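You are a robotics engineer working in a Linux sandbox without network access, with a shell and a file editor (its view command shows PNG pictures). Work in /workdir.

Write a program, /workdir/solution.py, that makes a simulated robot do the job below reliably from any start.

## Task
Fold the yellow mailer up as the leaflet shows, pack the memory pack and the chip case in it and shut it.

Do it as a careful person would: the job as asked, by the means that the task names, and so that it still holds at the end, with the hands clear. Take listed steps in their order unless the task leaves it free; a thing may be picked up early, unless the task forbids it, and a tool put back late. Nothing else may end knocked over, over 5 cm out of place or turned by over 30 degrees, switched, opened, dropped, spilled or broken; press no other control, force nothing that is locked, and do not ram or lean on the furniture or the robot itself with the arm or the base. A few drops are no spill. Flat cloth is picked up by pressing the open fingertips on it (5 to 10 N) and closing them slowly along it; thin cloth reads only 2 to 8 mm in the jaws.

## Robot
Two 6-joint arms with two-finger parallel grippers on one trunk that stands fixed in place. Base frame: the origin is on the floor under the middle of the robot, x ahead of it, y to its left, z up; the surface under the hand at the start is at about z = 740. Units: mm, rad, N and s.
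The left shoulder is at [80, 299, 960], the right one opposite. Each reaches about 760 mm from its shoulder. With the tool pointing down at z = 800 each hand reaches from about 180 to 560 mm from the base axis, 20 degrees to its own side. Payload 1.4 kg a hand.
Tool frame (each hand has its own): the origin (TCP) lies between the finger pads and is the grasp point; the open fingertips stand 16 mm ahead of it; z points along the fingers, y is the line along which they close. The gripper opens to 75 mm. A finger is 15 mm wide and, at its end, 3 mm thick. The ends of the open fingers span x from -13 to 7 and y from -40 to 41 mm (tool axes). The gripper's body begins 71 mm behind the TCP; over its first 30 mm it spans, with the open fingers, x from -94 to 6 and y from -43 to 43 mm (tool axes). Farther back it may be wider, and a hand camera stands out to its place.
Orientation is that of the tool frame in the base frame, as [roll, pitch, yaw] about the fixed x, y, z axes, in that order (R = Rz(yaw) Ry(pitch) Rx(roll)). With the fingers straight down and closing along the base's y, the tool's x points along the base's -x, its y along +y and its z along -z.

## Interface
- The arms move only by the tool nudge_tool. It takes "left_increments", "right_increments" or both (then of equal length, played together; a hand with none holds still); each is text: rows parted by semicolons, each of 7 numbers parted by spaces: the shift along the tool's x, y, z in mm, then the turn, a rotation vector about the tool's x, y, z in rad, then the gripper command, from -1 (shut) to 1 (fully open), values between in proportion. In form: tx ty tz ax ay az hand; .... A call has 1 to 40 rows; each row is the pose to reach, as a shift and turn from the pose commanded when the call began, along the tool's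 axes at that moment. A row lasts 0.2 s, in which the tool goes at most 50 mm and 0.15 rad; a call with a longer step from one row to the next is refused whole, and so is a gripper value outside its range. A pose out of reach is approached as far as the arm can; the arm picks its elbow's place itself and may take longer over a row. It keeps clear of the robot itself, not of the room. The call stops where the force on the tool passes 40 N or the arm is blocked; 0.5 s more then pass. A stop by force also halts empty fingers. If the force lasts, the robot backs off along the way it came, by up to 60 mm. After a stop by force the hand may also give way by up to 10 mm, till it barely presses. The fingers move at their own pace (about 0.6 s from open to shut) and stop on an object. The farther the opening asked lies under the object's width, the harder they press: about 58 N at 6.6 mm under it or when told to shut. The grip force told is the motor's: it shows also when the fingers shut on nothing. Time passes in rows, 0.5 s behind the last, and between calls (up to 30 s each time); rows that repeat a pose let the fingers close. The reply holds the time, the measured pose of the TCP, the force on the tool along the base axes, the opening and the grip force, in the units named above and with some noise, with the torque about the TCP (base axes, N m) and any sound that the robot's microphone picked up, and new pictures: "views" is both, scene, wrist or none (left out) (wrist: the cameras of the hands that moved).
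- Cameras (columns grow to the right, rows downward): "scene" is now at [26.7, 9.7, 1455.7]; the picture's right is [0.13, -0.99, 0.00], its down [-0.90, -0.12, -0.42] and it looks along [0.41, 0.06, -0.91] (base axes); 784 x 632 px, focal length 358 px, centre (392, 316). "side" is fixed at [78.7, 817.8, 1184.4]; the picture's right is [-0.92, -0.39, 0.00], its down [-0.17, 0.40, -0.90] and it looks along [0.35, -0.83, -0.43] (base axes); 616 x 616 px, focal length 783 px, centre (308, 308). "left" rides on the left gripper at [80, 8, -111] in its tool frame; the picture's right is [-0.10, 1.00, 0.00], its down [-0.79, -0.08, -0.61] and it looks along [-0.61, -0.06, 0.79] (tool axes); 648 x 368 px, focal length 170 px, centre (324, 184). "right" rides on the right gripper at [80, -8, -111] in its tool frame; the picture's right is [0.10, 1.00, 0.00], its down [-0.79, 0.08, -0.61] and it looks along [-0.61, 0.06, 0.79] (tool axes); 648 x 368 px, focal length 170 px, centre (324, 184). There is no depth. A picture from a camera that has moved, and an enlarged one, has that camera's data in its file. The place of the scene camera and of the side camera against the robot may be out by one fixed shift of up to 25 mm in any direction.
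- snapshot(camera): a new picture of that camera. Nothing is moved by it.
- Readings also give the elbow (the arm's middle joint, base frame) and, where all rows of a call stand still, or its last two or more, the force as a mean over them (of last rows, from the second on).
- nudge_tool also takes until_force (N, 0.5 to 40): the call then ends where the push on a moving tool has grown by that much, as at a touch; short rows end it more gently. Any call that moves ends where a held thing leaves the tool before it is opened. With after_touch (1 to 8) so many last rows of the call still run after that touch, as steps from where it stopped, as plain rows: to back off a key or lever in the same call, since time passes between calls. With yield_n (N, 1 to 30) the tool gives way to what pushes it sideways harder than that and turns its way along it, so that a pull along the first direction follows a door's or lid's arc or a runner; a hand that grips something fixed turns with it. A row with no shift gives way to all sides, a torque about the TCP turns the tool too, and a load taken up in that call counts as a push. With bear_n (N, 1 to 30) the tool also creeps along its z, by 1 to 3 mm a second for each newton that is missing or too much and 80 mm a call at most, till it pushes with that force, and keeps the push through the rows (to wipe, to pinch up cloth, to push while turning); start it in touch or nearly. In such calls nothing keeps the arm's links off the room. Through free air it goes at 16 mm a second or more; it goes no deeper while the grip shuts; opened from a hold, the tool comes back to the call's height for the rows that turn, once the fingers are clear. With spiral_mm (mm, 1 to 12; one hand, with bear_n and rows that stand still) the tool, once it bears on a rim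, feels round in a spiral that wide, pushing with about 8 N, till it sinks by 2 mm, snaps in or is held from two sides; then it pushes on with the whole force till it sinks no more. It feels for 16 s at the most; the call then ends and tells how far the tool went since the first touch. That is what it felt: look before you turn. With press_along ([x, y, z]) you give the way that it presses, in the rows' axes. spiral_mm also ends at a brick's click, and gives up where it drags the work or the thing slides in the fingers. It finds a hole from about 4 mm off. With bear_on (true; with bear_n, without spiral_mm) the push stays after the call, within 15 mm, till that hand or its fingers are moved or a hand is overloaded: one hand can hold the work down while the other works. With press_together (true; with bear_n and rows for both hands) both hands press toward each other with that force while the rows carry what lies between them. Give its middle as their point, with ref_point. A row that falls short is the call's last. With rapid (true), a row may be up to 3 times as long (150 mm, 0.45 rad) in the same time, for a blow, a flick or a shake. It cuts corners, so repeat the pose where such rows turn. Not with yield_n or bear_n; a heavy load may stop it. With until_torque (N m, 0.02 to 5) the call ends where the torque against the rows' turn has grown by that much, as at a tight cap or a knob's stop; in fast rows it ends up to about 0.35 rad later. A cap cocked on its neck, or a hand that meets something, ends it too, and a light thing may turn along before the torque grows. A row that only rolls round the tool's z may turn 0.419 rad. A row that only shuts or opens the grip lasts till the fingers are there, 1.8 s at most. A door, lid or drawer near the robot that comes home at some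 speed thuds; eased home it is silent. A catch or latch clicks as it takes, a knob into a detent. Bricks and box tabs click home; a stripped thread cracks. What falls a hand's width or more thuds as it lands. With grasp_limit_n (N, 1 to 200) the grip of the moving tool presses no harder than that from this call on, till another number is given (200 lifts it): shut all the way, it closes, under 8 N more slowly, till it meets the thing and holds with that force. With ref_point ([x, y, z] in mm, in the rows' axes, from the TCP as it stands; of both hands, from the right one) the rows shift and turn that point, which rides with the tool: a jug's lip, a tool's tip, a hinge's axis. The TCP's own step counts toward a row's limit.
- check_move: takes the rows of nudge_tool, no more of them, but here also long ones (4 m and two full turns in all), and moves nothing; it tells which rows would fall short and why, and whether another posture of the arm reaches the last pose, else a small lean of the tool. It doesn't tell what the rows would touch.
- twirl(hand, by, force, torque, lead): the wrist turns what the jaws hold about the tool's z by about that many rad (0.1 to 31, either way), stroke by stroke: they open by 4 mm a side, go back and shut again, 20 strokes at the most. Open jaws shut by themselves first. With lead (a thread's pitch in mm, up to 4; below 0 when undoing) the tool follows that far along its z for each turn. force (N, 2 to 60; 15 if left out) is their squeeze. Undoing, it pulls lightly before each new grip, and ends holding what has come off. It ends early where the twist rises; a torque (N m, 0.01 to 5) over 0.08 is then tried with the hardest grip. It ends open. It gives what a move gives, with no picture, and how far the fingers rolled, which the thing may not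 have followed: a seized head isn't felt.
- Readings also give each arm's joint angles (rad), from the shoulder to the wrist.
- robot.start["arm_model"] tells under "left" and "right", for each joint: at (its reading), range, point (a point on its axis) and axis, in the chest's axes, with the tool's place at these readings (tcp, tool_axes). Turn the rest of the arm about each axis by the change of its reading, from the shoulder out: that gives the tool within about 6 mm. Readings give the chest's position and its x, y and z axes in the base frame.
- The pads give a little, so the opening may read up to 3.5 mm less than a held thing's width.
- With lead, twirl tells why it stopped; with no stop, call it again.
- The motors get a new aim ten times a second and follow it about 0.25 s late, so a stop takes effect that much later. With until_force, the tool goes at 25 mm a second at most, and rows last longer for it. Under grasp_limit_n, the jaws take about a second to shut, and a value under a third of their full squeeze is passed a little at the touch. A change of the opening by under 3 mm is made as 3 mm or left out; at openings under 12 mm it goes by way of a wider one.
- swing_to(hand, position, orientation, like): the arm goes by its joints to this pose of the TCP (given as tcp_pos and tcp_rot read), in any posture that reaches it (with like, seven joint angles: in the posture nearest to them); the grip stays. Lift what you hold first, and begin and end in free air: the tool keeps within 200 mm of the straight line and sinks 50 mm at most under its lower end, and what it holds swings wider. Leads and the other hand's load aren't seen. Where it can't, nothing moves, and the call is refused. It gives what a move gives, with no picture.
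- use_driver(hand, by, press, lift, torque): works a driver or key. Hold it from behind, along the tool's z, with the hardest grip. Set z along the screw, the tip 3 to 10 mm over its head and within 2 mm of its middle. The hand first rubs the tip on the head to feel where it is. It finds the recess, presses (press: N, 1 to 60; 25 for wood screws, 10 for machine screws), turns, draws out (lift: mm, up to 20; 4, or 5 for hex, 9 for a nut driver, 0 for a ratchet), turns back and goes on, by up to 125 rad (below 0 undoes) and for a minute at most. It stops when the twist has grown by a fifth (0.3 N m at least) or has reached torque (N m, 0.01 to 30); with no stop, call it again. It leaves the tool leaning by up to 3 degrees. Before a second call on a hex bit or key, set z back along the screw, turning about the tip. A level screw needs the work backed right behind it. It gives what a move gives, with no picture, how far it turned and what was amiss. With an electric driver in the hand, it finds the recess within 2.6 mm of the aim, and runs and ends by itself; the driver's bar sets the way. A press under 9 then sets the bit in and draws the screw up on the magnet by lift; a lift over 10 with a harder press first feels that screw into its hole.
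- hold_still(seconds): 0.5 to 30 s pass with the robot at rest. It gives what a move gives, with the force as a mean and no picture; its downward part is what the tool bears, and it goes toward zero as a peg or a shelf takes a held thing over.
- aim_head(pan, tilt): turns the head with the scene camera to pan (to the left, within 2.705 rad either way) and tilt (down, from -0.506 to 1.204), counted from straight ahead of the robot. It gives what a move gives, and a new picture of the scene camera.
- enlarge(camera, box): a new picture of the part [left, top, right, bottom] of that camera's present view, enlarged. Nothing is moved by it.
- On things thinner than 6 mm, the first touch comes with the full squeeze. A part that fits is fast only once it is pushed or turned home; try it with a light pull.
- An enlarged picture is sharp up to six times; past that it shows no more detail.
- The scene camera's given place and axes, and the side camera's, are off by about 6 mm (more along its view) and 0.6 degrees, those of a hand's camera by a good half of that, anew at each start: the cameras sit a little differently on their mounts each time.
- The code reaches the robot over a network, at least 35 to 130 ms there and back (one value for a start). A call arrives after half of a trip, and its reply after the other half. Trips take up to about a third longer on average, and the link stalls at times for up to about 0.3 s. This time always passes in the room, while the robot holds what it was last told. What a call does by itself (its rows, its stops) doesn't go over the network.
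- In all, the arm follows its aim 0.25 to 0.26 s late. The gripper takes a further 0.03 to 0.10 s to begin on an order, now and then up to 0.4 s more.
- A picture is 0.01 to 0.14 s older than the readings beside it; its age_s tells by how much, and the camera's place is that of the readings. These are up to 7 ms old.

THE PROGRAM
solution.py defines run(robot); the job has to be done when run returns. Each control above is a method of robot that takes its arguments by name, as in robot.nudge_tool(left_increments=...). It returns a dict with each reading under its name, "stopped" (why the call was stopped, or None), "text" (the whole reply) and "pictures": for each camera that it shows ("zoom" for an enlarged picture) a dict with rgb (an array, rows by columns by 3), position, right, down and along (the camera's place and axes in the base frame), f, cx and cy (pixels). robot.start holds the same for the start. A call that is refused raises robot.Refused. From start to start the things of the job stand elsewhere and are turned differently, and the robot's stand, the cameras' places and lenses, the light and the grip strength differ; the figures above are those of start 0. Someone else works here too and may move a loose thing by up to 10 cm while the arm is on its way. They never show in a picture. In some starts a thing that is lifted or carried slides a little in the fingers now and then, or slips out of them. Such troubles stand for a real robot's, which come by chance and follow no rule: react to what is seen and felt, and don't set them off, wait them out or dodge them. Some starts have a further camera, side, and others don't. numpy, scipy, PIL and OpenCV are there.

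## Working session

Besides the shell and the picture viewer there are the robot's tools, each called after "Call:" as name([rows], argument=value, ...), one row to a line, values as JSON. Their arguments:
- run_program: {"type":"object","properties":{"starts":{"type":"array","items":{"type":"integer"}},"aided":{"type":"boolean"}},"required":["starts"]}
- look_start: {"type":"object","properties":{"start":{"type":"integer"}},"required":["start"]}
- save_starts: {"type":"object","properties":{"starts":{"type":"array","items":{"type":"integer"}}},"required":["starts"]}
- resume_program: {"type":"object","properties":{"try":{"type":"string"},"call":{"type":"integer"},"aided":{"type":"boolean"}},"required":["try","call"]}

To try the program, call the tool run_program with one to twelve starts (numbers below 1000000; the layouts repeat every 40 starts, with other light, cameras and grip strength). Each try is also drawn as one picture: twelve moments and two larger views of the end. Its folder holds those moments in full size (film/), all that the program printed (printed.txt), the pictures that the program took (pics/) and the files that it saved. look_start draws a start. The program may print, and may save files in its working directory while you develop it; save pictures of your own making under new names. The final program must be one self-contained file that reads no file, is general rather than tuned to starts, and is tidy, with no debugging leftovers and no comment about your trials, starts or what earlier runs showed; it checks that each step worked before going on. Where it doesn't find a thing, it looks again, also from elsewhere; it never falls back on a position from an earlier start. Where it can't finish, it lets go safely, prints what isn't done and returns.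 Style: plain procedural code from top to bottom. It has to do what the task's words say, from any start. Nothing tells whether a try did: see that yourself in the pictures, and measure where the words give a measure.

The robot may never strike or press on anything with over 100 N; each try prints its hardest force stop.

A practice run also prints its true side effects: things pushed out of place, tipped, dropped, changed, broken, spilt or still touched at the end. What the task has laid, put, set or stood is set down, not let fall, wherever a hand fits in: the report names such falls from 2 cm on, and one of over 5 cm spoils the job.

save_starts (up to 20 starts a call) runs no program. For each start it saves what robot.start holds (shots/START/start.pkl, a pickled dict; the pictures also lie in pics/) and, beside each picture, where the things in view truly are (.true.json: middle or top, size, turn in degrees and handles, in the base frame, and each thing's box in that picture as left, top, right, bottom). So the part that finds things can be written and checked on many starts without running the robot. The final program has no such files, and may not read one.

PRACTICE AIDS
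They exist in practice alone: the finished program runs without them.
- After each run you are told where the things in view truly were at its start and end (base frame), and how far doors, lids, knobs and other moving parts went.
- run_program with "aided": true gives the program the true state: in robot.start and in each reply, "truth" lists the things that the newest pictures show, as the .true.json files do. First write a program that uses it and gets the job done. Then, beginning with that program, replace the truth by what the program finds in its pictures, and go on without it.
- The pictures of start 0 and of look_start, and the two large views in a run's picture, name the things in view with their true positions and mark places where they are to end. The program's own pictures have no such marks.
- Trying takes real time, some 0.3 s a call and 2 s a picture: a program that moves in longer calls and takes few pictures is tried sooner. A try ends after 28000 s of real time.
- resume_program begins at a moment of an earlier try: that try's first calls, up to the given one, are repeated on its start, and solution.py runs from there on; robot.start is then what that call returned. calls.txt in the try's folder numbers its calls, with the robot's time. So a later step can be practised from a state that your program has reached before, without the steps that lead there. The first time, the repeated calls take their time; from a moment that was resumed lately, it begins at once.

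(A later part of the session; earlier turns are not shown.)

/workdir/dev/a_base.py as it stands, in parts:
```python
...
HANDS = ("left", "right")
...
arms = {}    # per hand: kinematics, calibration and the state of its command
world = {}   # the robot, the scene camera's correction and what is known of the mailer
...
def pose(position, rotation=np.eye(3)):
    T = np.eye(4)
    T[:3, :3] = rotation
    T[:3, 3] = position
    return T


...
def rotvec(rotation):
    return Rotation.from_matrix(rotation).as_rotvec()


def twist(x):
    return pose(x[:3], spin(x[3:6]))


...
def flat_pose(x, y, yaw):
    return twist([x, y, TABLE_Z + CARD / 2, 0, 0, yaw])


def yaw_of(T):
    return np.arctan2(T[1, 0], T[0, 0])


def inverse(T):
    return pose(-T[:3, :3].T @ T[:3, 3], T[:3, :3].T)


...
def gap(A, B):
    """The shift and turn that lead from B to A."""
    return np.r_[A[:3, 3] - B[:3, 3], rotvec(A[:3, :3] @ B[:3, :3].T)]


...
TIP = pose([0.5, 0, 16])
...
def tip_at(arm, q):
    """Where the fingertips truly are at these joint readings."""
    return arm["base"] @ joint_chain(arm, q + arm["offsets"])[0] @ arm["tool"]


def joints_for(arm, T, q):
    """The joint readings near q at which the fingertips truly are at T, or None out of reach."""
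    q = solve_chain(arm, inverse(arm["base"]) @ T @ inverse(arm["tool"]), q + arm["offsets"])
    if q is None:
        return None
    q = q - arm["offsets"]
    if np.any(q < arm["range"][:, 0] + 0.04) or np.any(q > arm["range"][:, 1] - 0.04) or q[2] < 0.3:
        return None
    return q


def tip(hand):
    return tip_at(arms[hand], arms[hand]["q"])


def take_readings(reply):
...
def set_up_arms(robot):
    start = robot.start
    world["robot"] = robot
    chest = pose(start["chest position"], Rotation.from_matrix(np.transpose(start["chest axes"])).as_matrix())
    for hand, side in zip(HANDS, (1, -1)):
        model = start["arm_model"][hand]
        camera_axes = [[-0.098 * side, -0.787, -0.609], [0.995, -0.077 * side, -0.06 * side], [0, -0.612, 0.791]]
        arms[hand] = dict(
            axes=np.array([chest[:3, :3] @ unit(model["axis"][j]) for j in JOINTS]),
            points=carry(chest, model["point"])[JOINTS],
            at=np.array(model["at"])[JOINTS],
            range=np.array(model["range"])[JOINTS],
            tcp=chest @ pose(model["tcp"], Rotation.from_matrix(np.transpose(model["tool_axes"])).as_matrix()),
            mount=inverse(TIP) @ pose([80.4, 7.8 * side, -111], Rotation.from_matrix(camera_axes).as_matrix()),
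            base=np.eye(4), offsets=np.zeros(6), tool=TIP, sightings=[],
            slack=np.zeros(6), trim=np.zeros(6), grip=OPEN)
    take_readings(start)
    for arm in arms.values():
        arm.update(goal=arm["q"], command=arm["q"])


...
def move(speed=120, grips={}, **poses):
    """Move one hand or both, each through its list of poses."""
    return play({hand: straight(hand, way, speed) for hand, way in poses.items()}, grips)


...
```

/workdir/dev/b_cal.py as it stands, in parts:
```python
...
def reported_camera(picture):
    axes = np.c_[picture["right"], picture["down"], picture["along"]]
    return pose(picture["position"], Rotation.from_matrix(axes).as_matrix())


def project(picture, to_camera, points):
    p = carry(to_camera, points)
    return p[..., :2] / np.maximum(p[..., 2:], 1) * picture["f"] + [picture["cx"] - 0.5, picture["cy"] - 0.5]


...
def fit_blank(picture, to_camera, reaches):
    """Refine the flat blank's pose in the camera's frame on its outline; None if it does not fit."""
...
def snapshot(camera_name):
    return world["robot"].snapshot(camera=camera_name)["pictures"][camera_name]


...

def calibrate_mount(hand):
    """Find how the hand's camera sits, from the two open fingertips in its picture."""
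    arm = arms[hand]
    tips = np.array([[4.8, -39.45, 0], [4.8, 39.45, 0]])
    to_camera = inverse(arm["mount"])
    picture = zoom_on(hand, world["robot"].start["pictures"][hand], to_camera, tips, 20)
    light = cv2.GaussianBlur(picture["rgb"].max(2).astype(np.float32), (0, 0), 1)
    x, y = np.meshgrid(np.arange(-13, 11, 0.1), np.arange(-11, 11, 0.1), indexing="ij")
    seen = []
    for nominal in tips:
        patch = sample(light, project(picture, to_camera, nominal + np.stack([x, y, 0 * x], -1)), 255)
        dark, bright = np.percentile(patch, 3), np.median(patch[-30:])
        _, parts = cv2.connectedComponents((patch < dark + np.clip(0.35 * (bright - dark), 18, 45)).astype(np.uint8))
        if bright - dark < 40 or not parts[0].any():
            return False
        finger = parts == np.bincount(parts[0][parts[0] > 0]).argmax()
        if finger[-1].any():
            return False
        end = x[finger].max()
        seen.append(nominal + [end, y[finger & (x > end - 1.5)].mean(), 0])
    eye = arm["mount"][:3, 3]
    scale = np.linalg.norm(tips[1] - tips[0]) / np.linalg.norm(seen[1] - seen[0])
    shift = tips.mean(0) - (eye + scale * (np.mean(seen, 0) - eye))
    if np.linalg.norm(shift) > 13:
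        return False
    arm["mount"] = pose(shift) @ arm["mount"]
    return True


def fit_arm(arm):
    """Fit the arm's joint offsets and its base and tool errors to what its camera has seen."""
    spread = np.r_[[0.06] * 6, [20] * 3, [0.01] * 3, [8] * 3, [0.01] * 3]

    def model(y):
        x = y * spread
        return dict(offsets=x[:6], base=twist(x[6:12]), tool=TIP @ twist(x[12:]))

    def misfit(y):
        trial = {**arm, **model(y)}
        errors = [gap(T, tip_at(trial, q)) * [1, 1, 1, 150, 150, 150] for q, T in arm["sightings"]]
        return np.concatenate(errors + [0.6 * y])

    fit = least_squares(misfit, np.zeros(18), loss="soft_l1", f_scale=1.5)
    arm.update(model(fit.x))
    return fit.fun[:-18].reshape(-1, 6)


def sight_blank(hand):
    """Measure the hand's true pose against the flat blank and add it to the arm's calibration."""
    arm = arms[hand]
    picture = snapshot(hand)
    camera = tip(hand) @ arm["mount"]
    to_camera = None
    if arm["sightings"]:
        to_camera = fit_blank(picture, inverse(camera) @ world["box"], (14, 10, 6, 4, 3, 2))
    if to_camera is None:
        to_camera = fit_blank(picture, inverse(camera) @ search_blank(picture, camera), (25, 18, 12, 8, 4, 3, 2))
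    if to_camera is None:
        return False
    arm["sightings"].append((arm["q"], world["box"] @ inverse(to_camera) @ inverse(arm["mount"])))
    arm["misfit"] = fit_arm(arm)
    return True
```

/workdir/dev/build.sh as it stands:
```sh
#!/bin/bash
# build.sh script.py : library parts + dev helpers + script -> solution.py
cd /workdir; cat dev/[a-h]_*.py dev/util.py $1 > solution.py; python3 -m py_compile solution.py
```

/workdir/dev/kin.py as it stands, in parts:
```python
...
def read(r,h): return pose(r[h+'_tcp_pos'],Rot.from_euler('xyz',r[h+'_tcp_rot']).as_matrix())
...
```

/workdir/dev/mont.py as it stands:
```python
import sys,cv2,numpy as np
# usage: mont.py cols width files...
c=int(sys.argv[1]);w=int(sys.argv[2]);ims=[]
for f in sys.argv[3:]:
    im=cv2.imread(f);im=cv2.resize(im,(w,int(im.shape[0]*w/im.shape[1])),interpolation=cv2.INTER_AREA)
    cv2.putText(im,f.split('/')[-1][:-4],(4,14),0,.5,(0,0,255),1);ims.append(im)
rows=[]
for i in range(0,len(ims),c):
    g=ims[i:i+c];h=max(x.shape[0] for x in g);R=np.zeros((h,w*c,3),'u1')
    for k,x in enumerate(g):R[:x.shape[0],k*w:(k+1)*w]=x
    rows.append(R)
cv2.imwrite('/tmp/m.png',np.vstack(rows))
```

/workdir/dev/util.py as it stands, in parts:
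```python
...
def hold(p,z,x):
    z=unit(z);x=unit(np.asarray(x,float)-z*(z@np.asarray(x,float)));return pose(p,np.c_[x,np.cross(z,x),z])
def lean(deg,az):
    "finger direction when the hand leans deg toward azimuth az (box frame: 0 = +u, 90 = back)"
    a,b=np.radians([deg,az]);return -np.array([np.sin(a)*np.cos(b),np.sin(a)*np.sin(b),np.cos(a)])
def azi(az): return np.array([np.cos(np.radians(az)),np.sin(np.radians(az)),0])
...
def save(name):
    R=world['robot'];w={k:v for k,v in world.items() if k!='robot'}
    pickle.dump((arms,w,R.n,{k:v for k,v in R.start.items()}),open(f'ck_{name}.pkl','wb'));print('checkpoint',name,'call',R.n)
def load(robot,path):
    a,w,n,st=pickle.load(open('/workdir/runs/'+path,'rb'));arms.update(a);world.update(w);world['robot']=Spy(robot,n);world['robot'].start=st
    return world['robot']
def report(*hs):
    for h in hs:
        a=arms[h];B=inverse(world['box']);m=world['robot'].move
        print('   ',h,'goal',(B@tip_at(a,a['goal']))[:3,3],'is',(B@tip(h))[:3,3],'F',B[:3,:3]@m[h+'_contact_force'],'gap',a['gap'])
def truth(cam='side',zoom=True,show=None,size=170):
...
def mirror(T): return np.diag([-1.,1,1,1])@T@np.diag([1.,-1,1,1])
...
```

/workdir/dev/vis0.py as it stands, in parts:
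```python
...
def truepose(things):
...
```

View /tmp/m.png

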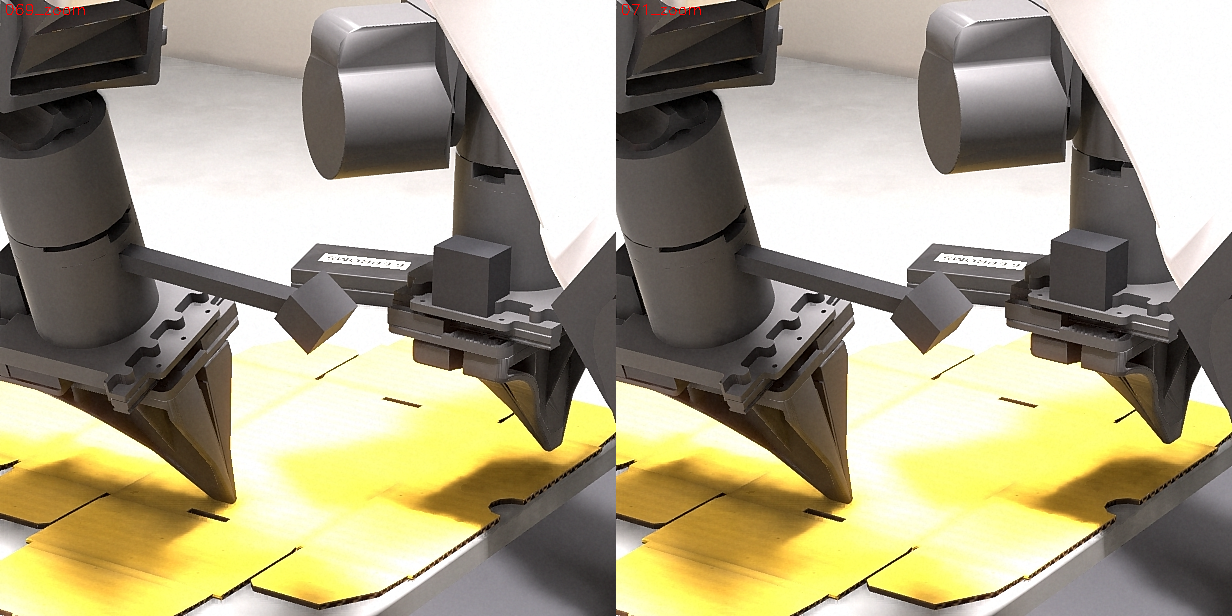

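```bash
cd /workdir && cat > dev/x2.py <<'E'
def run(robot):
    robot=load(robot,'010_start30/ck_cal.pkl');B=world['box']
    L=lambda p:B@hold(p,lean(20,180),azi(-90))
    move(left=[L([-65,0,40]),L([-65,0,5])]);move(30,left=[L([-65,0,-14])]);report('left')
    R=lambda v,z,ln=0:B@hold([45,v,z],lean(ln,-90),azi(0))
    move(right=[R(-120,60),R(-120,8)]);report('right')
    move(30,right=[R(-120,-8)]);report('right')
    move(20,right=[R(-108,-8)]);report('right');truth()
    move(20,right=[R(-108,-2)]);report('right');truth()
    move(20,right=[R(-108,4)]);report('right');truth()
    move(20,right=[R(-106,10)]);report('right');truth()
    def arc(a,r=45,off=5): a=np.radians(a);return R(-51.5-r*np.cos(a)-off*np.sin(a),r*np.sin(a)-off*np.cos(a))
    move(40,right=[arc(a) for a in(25,35,45)]);report('right');truth()
    if robot.truth.get('front wall',{}).get('now',0)<5: return
    move(40,right=[arc(a) for a in(35,20,10)]);report('right');truth()
    move(40,right=[arc(a) for a in(25,45,60,75,90)]);report('right');truth()
    move(40,right=[arc(a) for a in(75,60,45,30)]);report('right');truth()
    robot.hold_still(seconds=10);truth()
    move(40,right=[arc(a) for a in(45,60,75,90,105,120)]);report('right');truth()
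    move(40,right=[arc(a) for a in(105,90,75,60,45)]);report('right');truth()
    robot.hold_still(seconds=20);truth()
    save('a')
E
bash dev/build.sh dev/x2.py
```

```text
(no output)
```

Call:
resume_program(try="010_start30", call=52, aided=true)

```text
start 30: the program ran to its end; ended at 88 s after 14 calls; force stops 0; side effects: mailer is still touched; picture: runs/011_start30/film.png
truly, at the start (base frame, mm): yellow mailer middle [411.0, 12.0, 741.0], turned -91.0 degrees; memory pack middle [436.0, 406.0, 748.0], turned -146.0 degrees; yellow mailer inside top [415.0, 12.0, 743.0], turned -91.0 degrees; chip case middle [517.0, -214.0, 748.0], turned 15.0 degrees; yellow mailer right inner wall middle [408.0, -173.0, 741.0], turned to -0.0 degrees (shut 90.0, open 0.0); yellow mailer right wall top middle [408.0, -141.0, 741.0], turned to -0.0 degrees (shut 90.0, open 0.0); yellow mailer left inner wall middle [414.0, 198.0, 741.0], turned to -0.0 degrees (shut 90.0, open 0.0); yellow mailer right outer wall middle [409.0, -108.0, 741.0], turned to -0.0 degrees (shut 90.0, open 0.0); yellow mailer right front ear middle [330.0, -96.0, 741.0], turned to -0.0 degrees (shut 90.0, open 0.0)
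truly, at the end (base frame, mm): yellow mailer middle [411.0, 12.0, 741.0], turned -91.0 degrees; memory pack middle [436.0, 406.0, 748.0], turned -146.0 degrees; yellow mailer inside top [415.0, 12.0, 743.0], turned -91.0 degrees; chip case middle [517.0, -214.0, 748.0], turned 15.0 degrees; yellow mailer left outer wall middle [413.0, 132.0, 741.0], turned to 0.0 degrees (shut 90.0, open 0.0); yellow mailer front wall middle [330.0, 13.0, 742.0], turned to 0.0 degrees (shut 90.0, open 0.0); yellow mailer right front ear middle [330.0, -97.0, 742.0], turned to -0.0 degrees (shut 90.0, open 0.0); yellow mailer left wall top middle [413.0, 165.0, 742.0], turned to -0.0 degrees (shut 90.0, open 0.0); yellow mailer left back ear middle [492.0, 121.0, 741.0], turned to 0.0 degrees (shut 90.0, open 0.0); yellow mailer left front ear middle [333.0, 123.0, 742.0], turned to 0.0 degrees (shut 90.0, open 0.0); yellow mailer back wall middle [492.0, 11.0, 741.0], turned to 0.0 degrees (shut 90.0, open 0.0); yellow mailer left inner wall middle [414.0, 197.0, 742.0], turned to -0.0 degrees (shut 90.0, open 0.0); yellow mailer right outer wall middle [409.0, -109.0, 741.0], turned to -0.0 degrees (shut 90.0, open 0.0); yellow mailer right wall top middle [409.0, -141.0, 742.0], turned to -0.0 degrees (shut 90.0, open 0.0); yellow mailer left lid wing middle [573.0, 110.0, 741.0], turned to 0.0 degrees (shut 90.0, open 0.0); yellow mailer right inner wall middle [408.0, -173.0, 742.0], turned to -0.0 degrees (shut 90.0, open 0.0)
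truly, parts that move: yellow mailer right inner wall turns from 90 (shut) to 0 (open) degrees: -0 at the start, -0 to -0 on the way, -0 at the end; yellow mailer right wall top turns from 90 (shut) to 0 (open) degrees: -0 at the start, -0 to -0 on the way, -0 at the end; yellow mailer left inner wall turns from 90 (shut) to 0 (open) degrees: -0 at the start, -0 to -0 on the way, -0 at the end; yellow mailer right outer wall turns from 90 (shut) to 0 (open) degrees: -0 at the start, -0 to -0 on the way, -0 at the end; yellow mailer right front ear turns from 90 (shut) to 0 (open) degrees: -0 at the start, -0 to -0 on the way, -0 at the end; yellow mailer left wall top turns from 90 (shut) to 0 (open) degrees: -0 at the start, -0 to -0 on the way, -0 at the end; yellow mailer left front ear turns from 90 (shut) to 0 (open) degrees: -0 at the start, -0 to -0 on the way, 0 at the end; yellow mailer left outer wall turns from 90 (shut) to 0 (open) degrees: -0 at the start, -0 to -0 on the way, 0 at the end
    left goal [-65.  -0. -14.] is [-64.2   1.    1.9] F [-1.2  0.7 10.3] gap 0.0
    right goal [  45. -120.    8.] is [  47.  -120.     9.4] F [-1.1  0.3  2.7] gap 0.0
    right goal [  45. -120.   -8.] is [  45.8 -119.3   -5.1] F [-0.   0.5  3.9] gap 0.0
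    right goal [  45. -108.   -8.] is [  45.6 -105.7   -5.8] F [ 5.2 -4.6  1.4] gap 0.0
  T58 ([411.0, 12.0, 741.0], -91.0, 0) 
    right goal [  45. -108.   -2.] is [  47.5 -105.9   -1.3] F [-0.5 -1.1 -5.1] gap 0.0
  T60 ([411.0, 12.0, 741.0], -91.0, 0) 
    right goal [  45. -108.    4.] is [  46.7 -105.2    4.8] F [ 0.  -1.8 -3.7] gap 0.0
  T62 ([411.0, 12.0, 741.0], -91.0, 0) 
    right goal [  45. -106.   10.] is [  46.6 -103.9   11.1] F [-1.3 -1.2 -4.6] gap 0.0
  T64 ([411.0, 12.0, 741.0], -91.0, 0) 
    right goal [ 45.  -86.9  28.3] is [ 47.2 -85.9  28.6] F [-0.2 -1.  -4.7] gap 0.0
  T66 ([411.0, 12.0, 741.0], -91.0, 0)
```

```bash
cd /workdir/runs/011_start30/pics && ls; python3 /workdir/dev/mont.py 2 616 $(ls *zoom.png | head -2); head -20 ../../010_start30/printed.txt
```

```text
071_zoom.json
071_zoom.png
073_zoom.json
073_zoom.png
076_zoom.json
076_zoom.png
078_zoom.json
078_zoom.png
080_zoom.json
080_zoom.png
[410.9  12.4 741.4] -90.89648441478026
[True, True] [array([  82.7,    6.6, -128.1]), array([  87.8,   -8.1, -135.7])]
0 left predict err [-1.3 -5.8 -0.5] [-2.2 -3.4  1.8] 118.22593656487032
0 right predict err [  6.7  -4.3 -11.3] [-0.3  3.7  0.6] 118.22593656487032
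1 left predict err [-2.2 -1.6  1.5] [-0.2  0.1  0.1] 117.2375059118651
1 right predict err [-6.7  9.5  2. ] [-0.3  0.7  0.3] 117.2375059118651
2 left predict err [-3.7  2.   4.1] [ 0.2  0.2 -0.1] 156.053718393973
2 right predict err [ 8.   3.8 -0.2] [-0.7  0.3  0.2] 156.053718393973
3 left predict err [ 1.1  3.  -0.7] [-0.1  0.1  0.2] 51.87847299122977
3 right predict err [-0.   1.   0.7] [0.1 0.  0.2] 51.87847299122977
4 left predict err [ 1.9  1.  -0.5] [ 0.2 -0.1 -0.2] 251.1566134866264
4 right predict err [0.5 0.8 1.7] [-0.1 -0.2 -0. ] 251.1566134866264
5 left predict err [-2.9  1.1 -1.4] [0.1 0.2 0.1] 153.44248870655733
5 right predict err [-1.6 -1.4 -0.5] [-0.1  0.2 -0.1] 153.44248870655733
    left goal [-150.   -0.   60.] is [-148.8   -1.1   61.2] F [ 1.9  5.2 -3. ] gap 75.0
    right goal [150.  -0.  60.] is [151.   -1.   60.7] F [-2.5  5.4 -2.2] gap 75.0
    left goal [-150.   -0.   60.] is [-146.2    3.3   64.9] F [-1.  -0.8 -4.8] gap 75.0
    right goal [150.  -0.  60.] is [149.6  -0.1  61.1] F [-5.   3.9 -3.3] gap 75.0
6 left predict err [0.4 1.3 0.3] [ 0.   0.2 -0.1] 143.4676543035919
6 right predict err [0.4 0.6 0. ] [0.2 0.4 0.4] 143.4676543035919
```

View /tmp/m.png

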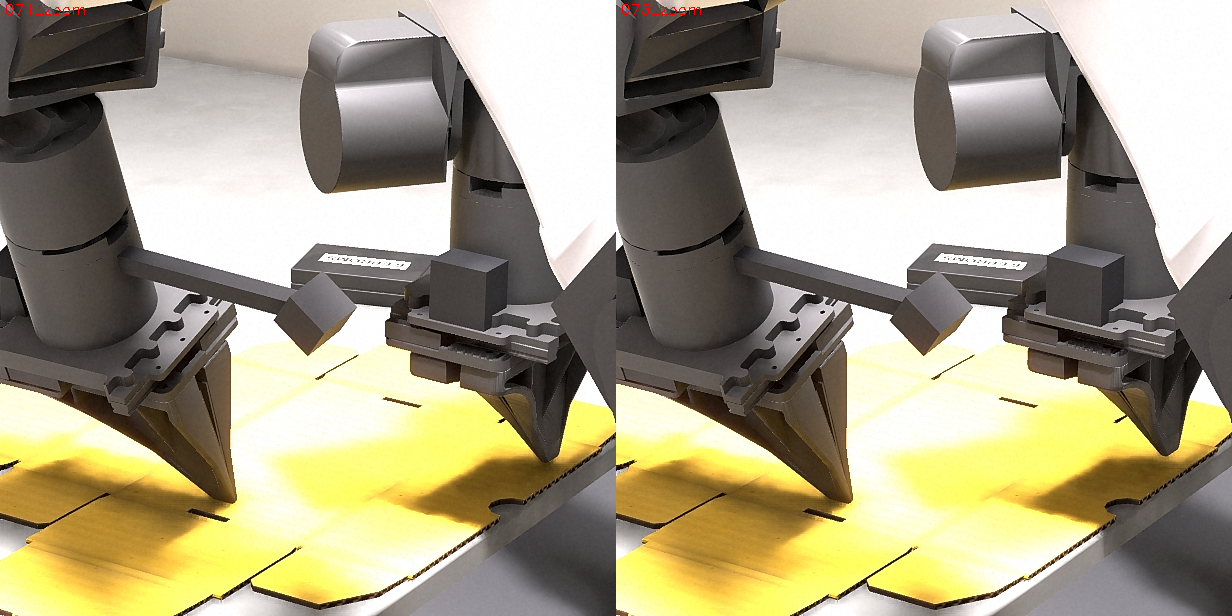

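```bash
cd /workdir && cat > /tmp/c.py <<'E'
exec(open('dev/a_base.py').read());exec(open('dev/b_cal.py').read());exec(open('dev/util.py').read())
for r in('008_start25','010_start30'):
    a,w,n,st=pickle.load(open(f'runs/{r}/ck_cal.pkl','rb'))
    for h in HANDS:
        A=a[h];print(r,h,'mount',A['mount'][:3,3],'tool',gap(A['tool'],TIP)[:3],np.degrees(gap(A['tool'],TIP)[3:]),'cam in tcp',(A['tool']@A['mount'])[:3,3],'base',A['base'][:3,3],np.degrees(rotvec(A['base'][:3,:3])),np.degrees(A['offsets']))
E
python3 /tmp/c.py; ls runs/010_start30/pics | head -20; cd runs/010_start30/pics; python3 /workdir/dev/mont.py 2 648 $(ls *zoom.png | sed -n 2,3p)
```

```text
008_start25 left mount [  80.     9.5 -130.1] tool [-0.2 -0.1  0.4] [0.4 0.4 0. ] cam in tcp [  79.5   10.2 -114.2] base [12.1  4.7 -3.8] [ 0.3 -0.3 -0. ] [-0.5 -0.3  0.4  1.8 -1.5 -1.3]
008_start25 right mount [  79.4   -6.  -129. ] tool [-0.4 -0.1 -0.7] [-0.4  0.   0. ] cam in tcp [  79.4   -7.  -113.7] base [ 3.3 -5.3 -2.9] [-0.4 -0.3  0. ] [-0.3 -0.4  0.7 -0.8 -0.4  1.2]
010_start30 left mount [  82.7    6.6 -128.1] tool [ 0.1 -0.3  1.7] [-0.1 -0.4 -0. ] cam in tcp [  84.     6.  -109.9] base [-8.6  4.   2. ] [ 0.2 -0.3  0.1] [-0.5 -0.3  0.9 -3.9 -1.1  1.3]
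010_start30 right mount [  87.8   -8.1 -135.7] tool [-9.   4.1 12. ] [-0.3 -0.1 -0. ] cam in tcp [  79.6   -4.9 -107.4] base [12.5 -6.3 -3.8] [-0.3  0.3  0. ] [-0.2 -1.   1.   3.7 -1.3 -0.9]
000_left.json
000_left.png
000_right.json
000_right.png
000_scene.json
000_scene.png
000_side.json
000_side.png
002_scene.json
002_scene.png
003_zoom.json
003_zoom.png
005_zoom.json
005_zoom.png
006_zoom.json
006_zoom.png
008_left.json
008_left.png
009_right.json
009_right.png
```

View /tmp/m.png

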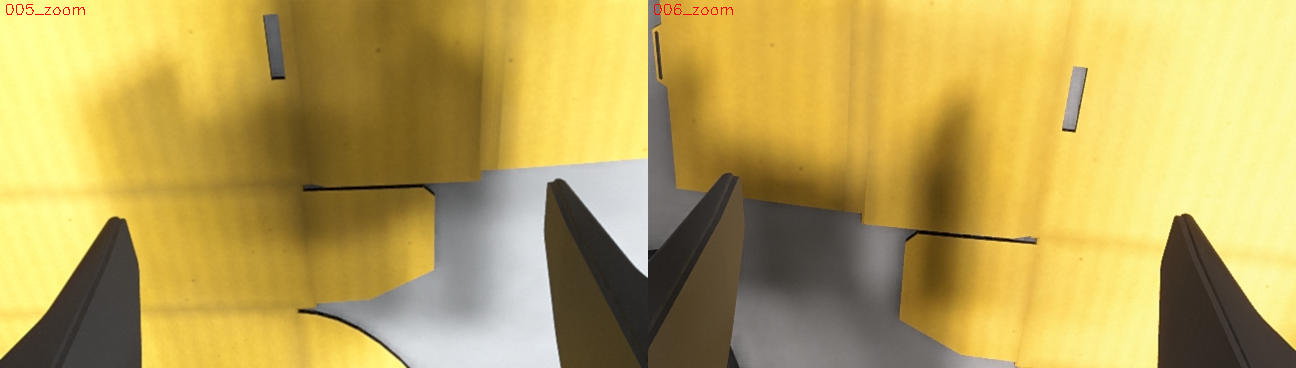

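```bash
cd /workdir && python3 - <<'E'
s=open('dev/a_base.py').read()
s=s.replace('''[0] @ arm["tool"]''','''[0] @ TIP''').replace('''inverse(arm["tool"])''','inverse(TIP)')
s=s.replace('''            mount=inverse(TIP) @ pose([80.4, 7.8 * side, -111], Rotation.from_matrix(camera_axes).as_matrix()),
            base=np.eye(4), offsets=np.zeros(6), tool=TIP, sightings=[],''','''            bracket=bracket, mount=bracket, base=np.eye(4), offsets=np.zeros(6), sightings=[], touches=[],''')
s=s.replace('''        arms[hand] = dict(
''','''        bracket = inverse(TIP) @ pose([80.4, 7.8 * side, -111], Rotation.from_matrix(camera_axes).as_matrix())
        arms[hand] = dict(
''')
open('dev/a_base.py','w').write(s)
s=open('dev/b_cal.py').read()
i=s.index('def calibrate_mount');j=s.index('def sight_blank')
s=s[:i]+'''def fit_arm(arm):
    """Fit the arm's joint offsets, its base and its camera's mount to what it has seen and touched."""
    spread = np.r_[[0.06] * 6, [20] * 3, [0.01] * 3, [4] * 3, [0.007] * 3]

    def model(y):
        x = y * spread
        return dict(offsets=x[:6], base=twist(x[6:12]), mount=arm["bracket"] @ twist(x[12:]))

    def misfit(y):
        trial = {**arm, **model(y)}
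        seen = [gap(T, tip_at(trial, q) @ trial["mount"]) * [1, 1, 1, 200, 200, 200] for q, T in arm["sightings"]]
        felt = [2 * (tip_at(trial, q)[2, 3] - height) for q, height in arm["touches"]]
        return np.concatenate(seen + [felt, 0.6 * y])

    fit = least_squares(misfit, np.zeros(18), loss="soft_l1", f_scale=1.5)
    arm.update(model(fit.x))
    return fit.fun[:6 * len(arm["sightings"])].reshape(-1, 6)


'''+s[j:]
s=s.replace('''world["box"] @ inverse(to_camera) @ inverse(arm["mount"])))''','''world["box"] @ inverse(to_camera)))''')
open('dev/b_cal.py','w').write(s)
E
cat > /tmp/c.py <<'E'
exec(open('dev/a_base.py').read());exec(open('dev/b_cal.py').read());exec(open('dev/util.py').read())
for r in('008_start25','010_start30'):
    a,w,n,st=pickle.load(open(f'runs/{r}/ck_cal.pkl','rb'))
    for h,side in zip(HANDS,(1,-1)):
        A=a[h];A['sightings']=[(q,T@A['mount']) for q,T in A['sightings']];A['touches']=[]
        camera_axes = [[-0.098 * side, -0.787, -0.609], [0.995, -0.077 * side, -0.06 * side], [0, -0.612, 0.791]]
        A['bracket']=inverse(TIP) @ pose([80.4, 7.8 * side, -111], Rotation.from_matrix(camera_axes).as_matrix())
        old=A['mount'];m=fit_arm(A)
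        print(r,h,'mount',old[:3,3],A['mount'][:3,3],np.degrees(gap(A['mount'],A['bracket'])[3:]),'base',A['base'][:3,3],np.degrees(rotvec(A['base'][:3,:3])),np.degrees(A['offsets']),np.sqrt((m**2).mean(0)))
    pickle.dump((a,w,n,st),open(f'runs/{r}/ck_cal2.pkl','wb'))
E
python3 /tmp/c.py; sed -i 's/ck_cal.pkl/ck_cal2.pkl/' dev/x2.py; bash dev/build.sh dev/x2.py
```

```text
008_start25 left mount [  80.     9.5 -130.1] [  79.1   10.1 -129.7] [ 0.4  0.4 -0. ] base [13.2  7.9 -4. ] [ 0.4 -0.4 -0. ] [-0.3 -0.2  0.2  1.8 -1.5 -1.1] [0.4 0.6 0.3 0.2 0.3 0.3]
008_start25 right mount [  79.4   -6.  -129. ] [  78.9   -7.2 -129.2] [-0.4  0.1  0. ] base [ 1.3 -7.3 -2.9] [-0.4 -0.2 -0. ] [-0.2 -0.6  0.7 -0.8 -0.4  1.4] [0.5 0.4 0.2 0.3 0.6 0.4]
010_start30 left mount [  82.7    6.6 -128.1] [  83.5    6.1 -125.3] [-0.1 -0.3  0. ] base [-11.6   7.3   2.1] [ 0.3 -0.2  0.1] [-0.3 -0.4  0.8 -3.9 -1.   1.6] [0.7 0.7 0.4 0.3 0.4 0.5]
010_start30 right mount [  87.8   -8.1 -135.7] [  79.2   -5.  -122.6] [-0.3 -0.1 -0.1] base [ 11.5 -10.3  -3.9] [-0.5  0.3  0. ] [-0.1 -1.1  0.9  3.7 -1.4 -0.7] [0.4 0.6 0.4 0.4 0.5 0.3]
```

Call:
resume_program(try="010_start30", call=52, aided=true)

```text
start 30: the program ran to its end; ended at 88 s after 14 calls; force stops 0; side effects: mailer is still touched; picture: runs/012_start30/film.png
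truly, at the start (base frame, mm): yellow mailer middle [411.0, 12.0, 741.0], turned -91.0 degrees; memory pack middle [436.0, 406.0, 748.0], turned -146.0 degrees; yellow mailer inside top [415.0, 12.0, 743.0], turned -91.0 degrees; chip case middle [517.0, -214.0, 748.0], turned 15.0 degrees; yellow mailer right inner wall middle [408.0, -173.0, 741.0], turned to -0.0 degrees (shut 90.0, open 0.0); yellow mailer right wall top middle [408.0, -141.0, 741.0], turned to -0.0 degrees (shut 90.0, open 0.0); yellow mailer left inner wall middle [414.0, 198.0, 741.0], turned to -0.0 degrees (shut 90.0, open 0.0); yellow mailer right outer wall middle [409.0, -108.0, 741.0], turned to -0.0 degrees (shut 90.0, open 0.0); yellow mailer right front ear middle [330.0, -96.0, 741.0], turned to -0.0 degrees (shut 90.0, open 0.0)
truly, at the end (base frame, mm): yellow mailer middle [412.0, 11.0, 741.0], turned -90.0 degrees; memory pack middle [436.0, 406.0, 748.0], turned -146.0 degrees; yellow mailer inside top [416.0, 11.0, 743.0], turned -90.0 degrees; chip case middle [517.0, -214.0, 748.0], turned 15.0 degrees; yellow mailer left outer wall middle [413.0, 132.0, 741.0], turned to 0.0 degrees (shut 90.0, open 0.0); yellow mailer front wall middle [331.0, 12.0, 742.0], turned to 1.3 degrees (shut 90.0, open 0.0); yellow mailer right front ear middle [332.0, -98.0, 742.0], turned to -0.0 degrees (shut 90.0, open 0.0); yellow mailer left wall top middle [413.0, 164.0, 742.0], turned to -0.0 degrees (shut 90.0, open 0.0); yellow mailer left back ear middle [492.0, 121.0, 741.0], turned to 0.0 degrees (shut 90.0, open 0.0); yellow mailer left front ear middle [333.0, 122.0, 742.0], turned to 0.0 degrees (shut 90.0, open 0.0); yellow mailer back wall middle [493.0, 11.0, 741.0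], turned to 0.0 degrees (shut 90.0, open 0.0); yellow mailer left inner wall middle [413.0, 196.0, 742.0], turned to -0.0 degrees (shut 90.0, open 0.0); yellow mailer right outer wall middle [411.0, -109.0, 741.0], turned to -0.0 degrees (shut 90.0, open 0.0); yellow mailer right wall top middle [411.0, -142.0, 742.0], turned to -0.0 degrees (shut 90.0, open 0.0); yellow mailer left lid wing middle [573.0, 111.0, 742.0], turned to 0.0 degrees (shut 90.0, open 0.0); yellow mailer right inner wall middle [411.0, -174.0, 742.0], turned to -0.0 degrees (shut 90.0, open 0.0)
truly, parts that move: yellow mailer right inner wall turns from 90 (shut) to 0 (open) degrees: -0 at the start, -0 to -0 on the way, -0 at the end; yellow mailer right wall top turns from 90 (shut) to 0 (open) degrees: -0 at the start, -0 to -0 on the way, -0 at the end; yellow mailer left inner wall turns from 90 (shut) to 0 (open) degrees: -0 at the start, -0 to -0 on the way, -0 at the end; yellow mailer right outer wall turns from 90 (shut) to 0 (open) degrees: -0 at the start, -0 to -0 on the way, -0 at the end; yellow mailer right front ear turns from 90 (shut) to 0 (open) degrees: -0 at the start, -0 to -0 on the way, -0 at the end; yellow mailer left outer wall turns from 90 (shut) to 0 (open) degrees: -0 at the start, -0 to -0 on the way, 0 at the end; yellow mailer left wall top turns from 90 (shut) to 0 (open) degrees: -0 at the start, -0 to -0 on the way, -0 at the end; yellow mailer left front ear turns from 90 (shut) to 0 (open) degrees: -0 at the start, -0 to -0 on the way, 0 at the end
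    left goal [-65.  -0. -14.] is [-64.   -1.1   3.6] F [-1.5  0.4 11.3] gap 0.0
    right goal [  45. -120.    8.] is [  46.9 -119.4   10.2] F [ 0.8 -0.6  3.6] gap 0.0
    right goal [  45. -120.   -8.] is [  46.2 -119.2   -5.4] F [-0.4 -0.1  3.6] gap 0.0
    right goal [  45. -108.   -8.] is [  47.1 -113.7   -6.2] F [ 5.2 -6.5  1.4] gap 0.0
  T58 ([411.0, 12.0, 741.0], -91.0, 0) 
    right goal [  45. -108.   -2.] is [  47.8 -112.7   -2.7] F [-1.1 -3.  -3.8] gap 0.0
  T60 ([411.0, 12.0, 741.0], -91.0, 0) 
    right goal [  45. -108.    4.] is [  48.4 -111.9    2.1] F [-0.9 -1.9 -4.5] gap 0.0
  T62 ([412.0, 11.0, 741.0], -91.0, 0) fw=1.3
    right goal [  45. -106.   10.] is [  46.8 -106.4   11. ] F [-0.8 -1.5 -4.3] gap 0.0
  T64 ([412.0, 11.0, 741.0], -90.0, 0) fw=1.3
    right goal [ 45.  -86.9  28.3] is [ 45.8 -86.6  28.8] F [-0.2 -0.1 -4.6] gap 0.0
  T66 ([412.0, 11.0, 741.0], -90.0, 0) fw=1.3
```

```bash
cd /workdir && cat > dev/x2.py <<'E'
def run(robot):
    robot=load(robot,'010_start30/ck_cal2.pkl');B=world['box']
    H=lambda p:hold(p,lean(15,0),azi(-90))
    both=lambda sp,*ps:move(sp,right=[B@H(p) for p in ps],left=[B@mirror(H(p)) for p in ps])
    both(120,[75,0,40],[75,0,5]);both(30,[75,0,-8]);report(*HANDS);both(40,[75,20,-8]);report(*HANDS);both(60,[75,20,10],[110,0,110]);robot.hold_still(seconds=.5);take_readings(robot.last)
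    for h in HANDS:
        p=snapshot(h);cam=tip(h)@arms[h]['mount'];T=fit_blank(p,inverse(cam)@B@pose([0,20,0]),(14,10,6,4,3,2));print(gap(inverse(B)@cam@T,np.eye(4))*[1,1,1,57,57,57])
    M=cam@T;world['box']=B=flat_pose(*M[:2,3],yaw_of(M));save('drag')
    L=lambda p:B@hold(p,lean(30,180),azi(-90))
    move(left=[L([-20,10,40]),L([-20,10,5])]);move(30,left=[L([-20,10,-18])]);report('left')
    R=lambda v,z,ln=15:B@hold([40,v,z],lean(ln,-60),azi(0))
    move(right=[R(-120,60),R(-120,8)]);report('right')
    move(30,right=[R(-120,-6)]);report('right')
    move(20,right=[R(-102,-6)]);report('right');truth()
    move(20,right=[R(-102,0)]);report('right');truth()
    move(20,right=[R(-102,6)]);report('right');truth()
    move(20,right=[R(-102,12)]);report('right');truth()
    def arc(a,r=45,off=5): a=np.radians(a);return R(-51.5-r*np.cos(a)-off*np.sin(a),r*np.sin(a)-off*np.cos(a))
    move(40,right=[arc(a) for a in(25,35,45)]);report('right');truth()
    if robot.truth.get('front wall',{}).get('now',0)<5: return
    move(40,right=[arc(a) for a in(35,20,10)]);report('right');truth()
    move(40,right=[arc(a) for a in(25,45,60,75,90)]);report('right');truth()
    move(40,right=[arc(a) for a in(75,60,45,30)]);report('right');truth()
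    robot.hold_still(seconds=10);truth()
    move(40,right=[arc(a) for a in(45,60,75,90,105,120)]);report('right');truth()
    move(40,right=[arc(a) for a in(105,90,75,60,45)]);report('right');truth()
    robot.hold_still(seconds=20);truth()
    save('a')
E
bash dev/build.sh dev/x2.py
```

```text
(no output)
```

Call:
resume_program(try="010_start30", call=52, aided=true)

```text
start 30: the program ran to its end; ended at 98 s after 21 calls; force stops 0; side effects: mailer is still touched; picture: runs/013_start30/film.png
truly, at the start (base frame, mm): yellow mailer middle [411.0, 12.0, 741.0], turned -91.0 degrees; memory pack middle [436.0, 406.0, 748.0], turned -146.0 degrees; yellow mailer inside top [415.0, 12.0, 743.0], turned -91.0 degrees; chip case middle [517.0, -214.0, 748.0], turned 15.0 degrees; yellow mailer right inner wall middle [408.0, -173.0, 741.0], turned to -0.0 degrees (shut 90.0, open 0.0); yellow mailer right wall top middle [408.0, -141.0, 741.0], turned to -0.0 degrees (shut 90.0, open 0.0); yellow mailer left inner wall middle [414.0, 198.0, 741.0], turned to -0.0 degrees (shut 90.0, open 0.0); yellow mailer right outer wall middle [409.0, -108.0, 741.0], turned to -0.0 degrees (shut 90.0, open 0.0); yellow mailer right front ear middle [330.0, -96.0, 741.0], turned to -0.0 degrees (shut 90.0, open 0.0)
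truly, at the end (base frame, mm): yellow mailer middle [412.0, 10.0, 741.0], turned -91.0 degrees; memory pack middle [436.0, 406.0, 748.0], turned -146.0 degrees; yellow mailer inside top [416.0, 10.0, 743.0], turned -91.0 degrees; chip case middle [517.0, -214.0, 748.0], turned 15.0 degrees; yellow mailer front wall middle [331.0, 11.0, 742.0], turned to 0.6 degrees (shut 90.0, open 0.0); yellow mailer back wall middle [493.0, 9.0, 741.0], turned to 0.0 degrees (shut 90.0, open 0.0); yellow mailer right front ear middle [331.0, -99.0, 742.0], turned to 0.0 degrees (shut 90.0, open 0.0); yellow mailer left outer wall middle [413.0, 130.0, 741.0], turned to 0.0 degrees (shut 90.0, open 0.0); yellow mailer left back ear middle [493.0, 119.0, 742.0], turned to 0.0 degrees (shut 90.0, open 0.0); yellow mailer left front ear middle [333.0, 121.0, 742.0], turned to 0.0 degrees (shut 90.0, open 0.0); yellow mailer left wall top middle [414.0, 163.0, 742.0], turned to -0.0 degrees (shut 90.0, open 0.0); yellow mailer right outer wall middle [410.0, -111.0, 741.0], turned to 0.0 degrees (shut 90.0, open 0.0); yellow mailer lid middle [572.0, 8.0, 742.0], turned to 0.0 degrees (shut 90.0, open 0.0); yellow mailer right back ear middle [490.0, -101.0, 742.0], turned to 0.0 degrees (shut 90.0, open 0.0); yellow mailer right wall top middle [410.0, -144.0, 742.0], turned to -0.0 degrees (shut 90.0, open 0.0); yellow mailer left inner wall middle [414.0, 195.0, 742.0], turned to -0.0 degrees (shut 90.0, open 0.0)
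truly, parts that move: yellow mailer right inner wall turns from 90 (shut) to 0 (open) degrees: -0 at the start, -0 to -0 on the way, -0 at the end; yellow mailer right wall top turns from 90 (shut) to 0 (open) degrees: -0 at the start, -0 to -0 on the way, -0 at the end; yellow mailer left inner wall turns from 90 (shut) to 0 (open) degrees: -0 at the start, -0 to -0 on the way, -0 at the end; yellow mailer right outer wall turns from 90 (shut) to 0 (open) degrees: -0 at the start, -0 to -0 on the way, 0 at the end; yellow mailer right front ear turns from 90 (shut) to 0 (open) degrees: -0 at the start, -0 to -0 on the way, 0 at the end; yellow mailer left outer wall turns from 90 (shut) to 0 (open) degrees: -0 at the start, -0 to -0 on the way, 0 at the end; yellow mailer left wall top turns from 90 (shut) to 0 (open) degrees: -0 at the start, -0 to -0 on the way, -0 at the end; yellow mailer left front ear turns from 90 (shut) to 0 (open) degrees: -0 at the start, -0 to -0 on the way, 0 at the end
    left goal [-75.  -0.  -8.] is [-74.8  -2.1   3.5] F [-0.3 -0.9  9.1] gap 0.0
    right goal [75. -0. -8.] is [75.1 -0.6  2.2] F [ 1.5 -0.5  6.7] gap 0.0
    left goal [-75.  20.  -8.] is [-76.9   0.8   3.9] F [ -1.9 -11.5   7.7] gap 0.0
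    right goal [75. 20. -8.] is [76.3  7.4  3. ] F [  3.3 -10.3   6. ] gap 0.0
[-0.8  0.2  0.5 -0.   0.  -0. ]
[ 0.7  1.   1.5 -0.1  0.1  0. ]
checkpoint drag call 59
    left goal [-20.  10. -18.] is [-16.2  10.5   4.2] F [-4.7 -3.3 10.9] gap 0.0
    right goal [  40. -120.    8.] is [  42.5 -121.7    6.3] F [ 0.2 -0.4  2.9] gap 0.0
    right goal [  40. -120.   -6.] is [  40.7 -120.2   -5.7] F [-0.5 -0.2  3.3] gap 0.0
    right goal [  40. -102.   -6.] is [  39.7 -113.3   -6.3] F [ 5.1 -7.   4.6] gap 0.0
  T65 ([411.0, 10.0, 741.0], -91.0, 0) 
    right goal [  40. -102.    0.] is [  39.4 -112.4   -4.3] F [-2.9 -1.7 -5.9] gap 0.0
  T67 ([412.0, 10.0, 741.0], -91.0, 0) 
    right goal [  40. -102.    6.] is [  39.7 -112.5    1.9] F [-2.2 -1.6 -5.7] gap 0.0
  T69 ([412.0, 10.0, 741.0], -91.0, 0) 
    right goal [  40. -102.   12.] is [  37.5 -106.6   12.2] F [-0.6 -2.6 -3.6] gap 0.0
  T71 ([412.0, 10.0, 741.0], -91.0, 0) fw=0.6
    right goal [ 40.  -86.9  28.3] is [ 37.7 -88.4  28.7] F [-1.3 -1.1 -4.2] gap 0.0
  T73 ([412.0, 10.0, 741.0], -91.0, 0) fw=0.6
```

```bash
cd /workdir && cat > dev/x2.py <<'E'
def run(robot):
    robot=load(robot,'010_start30/ck_cal2.pkl');B=world['box']
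    L=lambda p:B@hold(p,lean(20,180),azi(-90))
    move(left=[L([20,25,40]),L([20,25,5])]);move(30,left=[L([20,25,-16])]);report('left')
    R=lambda u,z,ln=15:B@hold([u,28,z],lean(ln,0),azi(-90))
    move(right=[R(224,60),R(224,8)]);report('right')
    move(30,right=[R(224,-6)]);report('right')
    move(20,right=[R(202,-6)]);report('right');truth(size=230)
    for z in (-1,3,7,12,20):
        move(20,right=[R(202,z)]);report('right');truth(size=230)
    def arc(a,r=50,off=6): a=np.radians(a);return R(90.8+r*np.cos(a)+off*np.sin(a),r*np.sin(a)-off*np.cos(a))
    save('a')
E
bash dev/build.sh dev/x2.py
```

```text
(no output)
```

Call:
resume_program(try="010_start30", call=52, aided=true)

```text
start 30: the program ran to its end; ended at 87 s after 16 calls; force stops 0; side effects: mailer is still touched; picture: runs/014_start30/film.png
truly, at the start (base frame, mm): yellow mailer middle [411.0, 12.0, 741.0], turned -91.0 degrees; memory pack middle [436.0, 406.0, 748.0], turned -146.0 degrees; yellow mailer inside top [415.0, 12.0, 743.0], turned -91.0 degrees; chip case middle [517.0, -214.0, 748.0], turned 15.0 degrees; yellow mailer right inner wall middle [408.0, -173.0, 741.0], turned to -0.0 degrees (shut 90.0, open 0.0); yellow mailer right wall top middle [408.0, -141.0, 741.0], turned to -0.0 degrees (shut 90.0, open 0.0); yellow mailer left inner wall middle [414.0, 198.0, 741.0], turned to -0.0 degrees (shut 90.0, open 0.0); yellow mailer right outer wall middle [409.0, -108.0, 741.0], turned to -0.0 degrees (shut 90.0, open 0.0); yellow mailer right front ear middle [330.0, -96.0, 741.0], turned to -0.0 degrees (shut 90.0, open 0.0)
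truly, at the end (base frame, mm): yellow mailer middle [411.0, 12.0, 741.0], turned -91.0 degrees; memory pack middle [436.0, 406.0, 748.0], turned -146.0 degrees; yellow mailer inside top [415.0, 12.0, 743.0], turned -91.0 degrees; chip case middle [517.0, -214.0, 748.0], turned 15.0 degrees; yellow mailer right inner wall middle [408.0, -173.0, 743.0], turned to 1.3 degrees (shut 90.0, open 0.0); yellow mailer back wall middle [492.0, 11.0, 741.0], turned to 0.0 degrees (shut 90.0, open 0.0); yellow mailer right wall top middle [408.0, -141.0, 742.0], turned to 1.1 degrees (shut 90.0, open 0.0); yellow mailer right outer wall middle [409.0, -108.0, 742.0], turned to 0.2 degrees (shut 90.0, open 0.0); yellow mailer front wall middle [330.0, 13.0, 741.0], turned to -0.0 degrees (shut 90.0, open 0.0); yellow mailer right back ear middle [489.0, -99.0, 741.0], turned to 0.0 degrees (shut 90.0, open 0.0); yellow mailer left back ear middle [492.0, 121.0, 742.0], turned to 0.0 degrees (shut 90.0, open 0.0); yellow mailer lid middle [571.0, 10.0, 742.0], turned to -0.0 degrees (shut 90.0, open 0.0); yellow mailer left outer wall middle [413.0, 133.0, 741.0], turned to 0.0 degrees (shut 90.0, open 0.0); yellow mailer right front ear middle [330.0, -97.0, 741.0], turned to 0.0 degrees (shut 90.0, open 0.0); yellow mailer right lid wing middle [570.0, -91.0, 741.0], turned to 0.0 degrees (shut 90.0, open 0.0); yellow mailer left front ear middle [333.0, 123.0, 742.0], turned to -0.0 degrees (shut 90.0, open 0.0)
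truly, parts that move: yellow mailer right inner wall turns from 90 (shut) to 0 (open) degrees: -0 at the start, -0 to 1.3 on the way, 1.3 at the end; yellow mailer right wall top turns from 90 (shut) to 0 (open) degrees: -0 at the start, -0 to 1.1 on the way, 1.1 at the end; yellow mailer left inner wall turns from 90 (shut) to 0 (open) degrees: -0 at the start, -0 to -0 on the way, -0 at the end; yellow mailer right outer wall turns from 90 (shut) to 0 (open) degrees: -0 at the start, -0 to 2.4 on the way, 0.2 at the end; yellow mailer right front ear turns from 90 (shut) to 0 (open) degrees: -0 at the start, -0 to -0 on the way, 0 at the end; yellow mailer left outer wall turns from 90 (shut) to 0 (open) degrees: -0 at the start, -0 to -0 on the way, 0 at the end; yellow mailer left wall top turns from 90 (shut) to 0 (open) degrees: -0 at the start, -0 to -0 on the way, -0 at the end; yellow mailer left front ear turns from 90 (shut) to 0 (open) degrees: -0 at the start, -0 to -0 on the way, -0 at the end
    left goal [ 20.  25. -16.] is [22.4 23.6  4.7] F [-2.2 -0.1 10.2] gap 0.0
    right goal [224.  28.   8.] is [223.8  26.1   8.7] F [-1.6  0.2  2.6] gap 0.0
    right goal [224.  28.  -6.] is [223.6  27.6  -0.1] F [-0.3 -0.8  5.7] gap 0.0
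    right goal [202.  28.  -6.] is [213.2  29.9  -0.1] F [ 4.3 -7.6  6.8] gap 0.0
  T58 ([411.0, 12.0, 741.0], -91.0, 0) 
    right goal [202.  28.  -1.] is [213.2  30.    2.8] F [ 3.5 -2.9 -2.1] gap 0.0
  T60 ([411.0, 12.0, 741.0], -91.0, 0) 
    right goal [202.  28.   3.] is [213.3  29.7   4. ] F [ 3.  -1.8 -3.5] gap 0.0
  T62 ([411.0, 12.0, 741.0], -91.0, 0) row=0.7
    right goal [202.  28.   7.] is [213.1  29.9   5.1] F [ 3.1 -1.1 -4.2] gap 0.0
  T64 ([411.0, 12.0, 741.0], -91.0, 0) row=1.1
    right goal [202.  28.  12.] is [213.3  29.9   9.6] F [ 3.9  0.1 -5. ] gap 0.0
  T66 ([411.0, 12.0, 741.0], -91.0, 0) riw=0.7 row=2.4 rwt=1
    right goal [202.  28.  20.] is [205.9  29.2  19.2] F [ 1.   1.9 -4.3] gap 0.0
  T68 ([411.0, 12.0, 741.0], -91.0, 0) riw=1.3 rwt=1.1
checkpoint a call 68
```

```bash
cd /workdir && cat > /tmp/top.py <<'E'
exec(open('dev/a_base.py').read());exec(open('dev/b_cal.py').read());exec(open('dev/util.py').read())
import json,glob
sys.path.insert(0,'dev');import vis0
from PIL import Image,ImageDraw
ims=[]
for s in range(int(sys.argv[1]),int(sys.argv[2])):
    st=pickle.load(open(f'shots/{s}/start.pkl','rb'));p=st['pictures']['scene']
    T={}
    for f in glob.glob(f'shots/{s}/pics/*.true.json'):
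        j=json.load(open(f))
        for t in (j if isinstance(j,list) else j.get('things',j)): T[t['name']]=t
    B=vis0.truepose(list(T.values()));C=reported_camera(p)
    X=fit_blank(p,inverse(C)@B,(14,10,6,4,3,2))
    if X is not None: C=B@inverse(X)
    xs,ys=np.arange(1000,50,-3.),np.arange(600,-600,-3.)
    g=np.stack(np.broadcast_arrays(xs[:,None],ys,741.),-1);px=project(p,inverse(C),g).astype('f4')
    im=Image.fromarray(cv2.remap(p['rgb'],px[...,0],px[...,1],cv2.INTER_LINEAR));d=ImageDraw.Draw(im)
    for x in range(100,1000,100): d.line([(0,(1000-x)/3),(8,(1000-x)/3)],fill='red');d.line([(196,(1000-x)/3),(204,(1000-x)/3)],fill='red')
    d.text((10,2),str(s)+('' if X is not None else ' nofit'),fill='red');ims.append(np.array(im))
rows=[np.hstack(ims[i:i+5]) for i in range(0,len(ims),5)]
Image.fromarray(np.vstack(rows)).save('/tmp/m.png')
E
python3 /tmp/top.py 0 20
```

```text
(no output)
```

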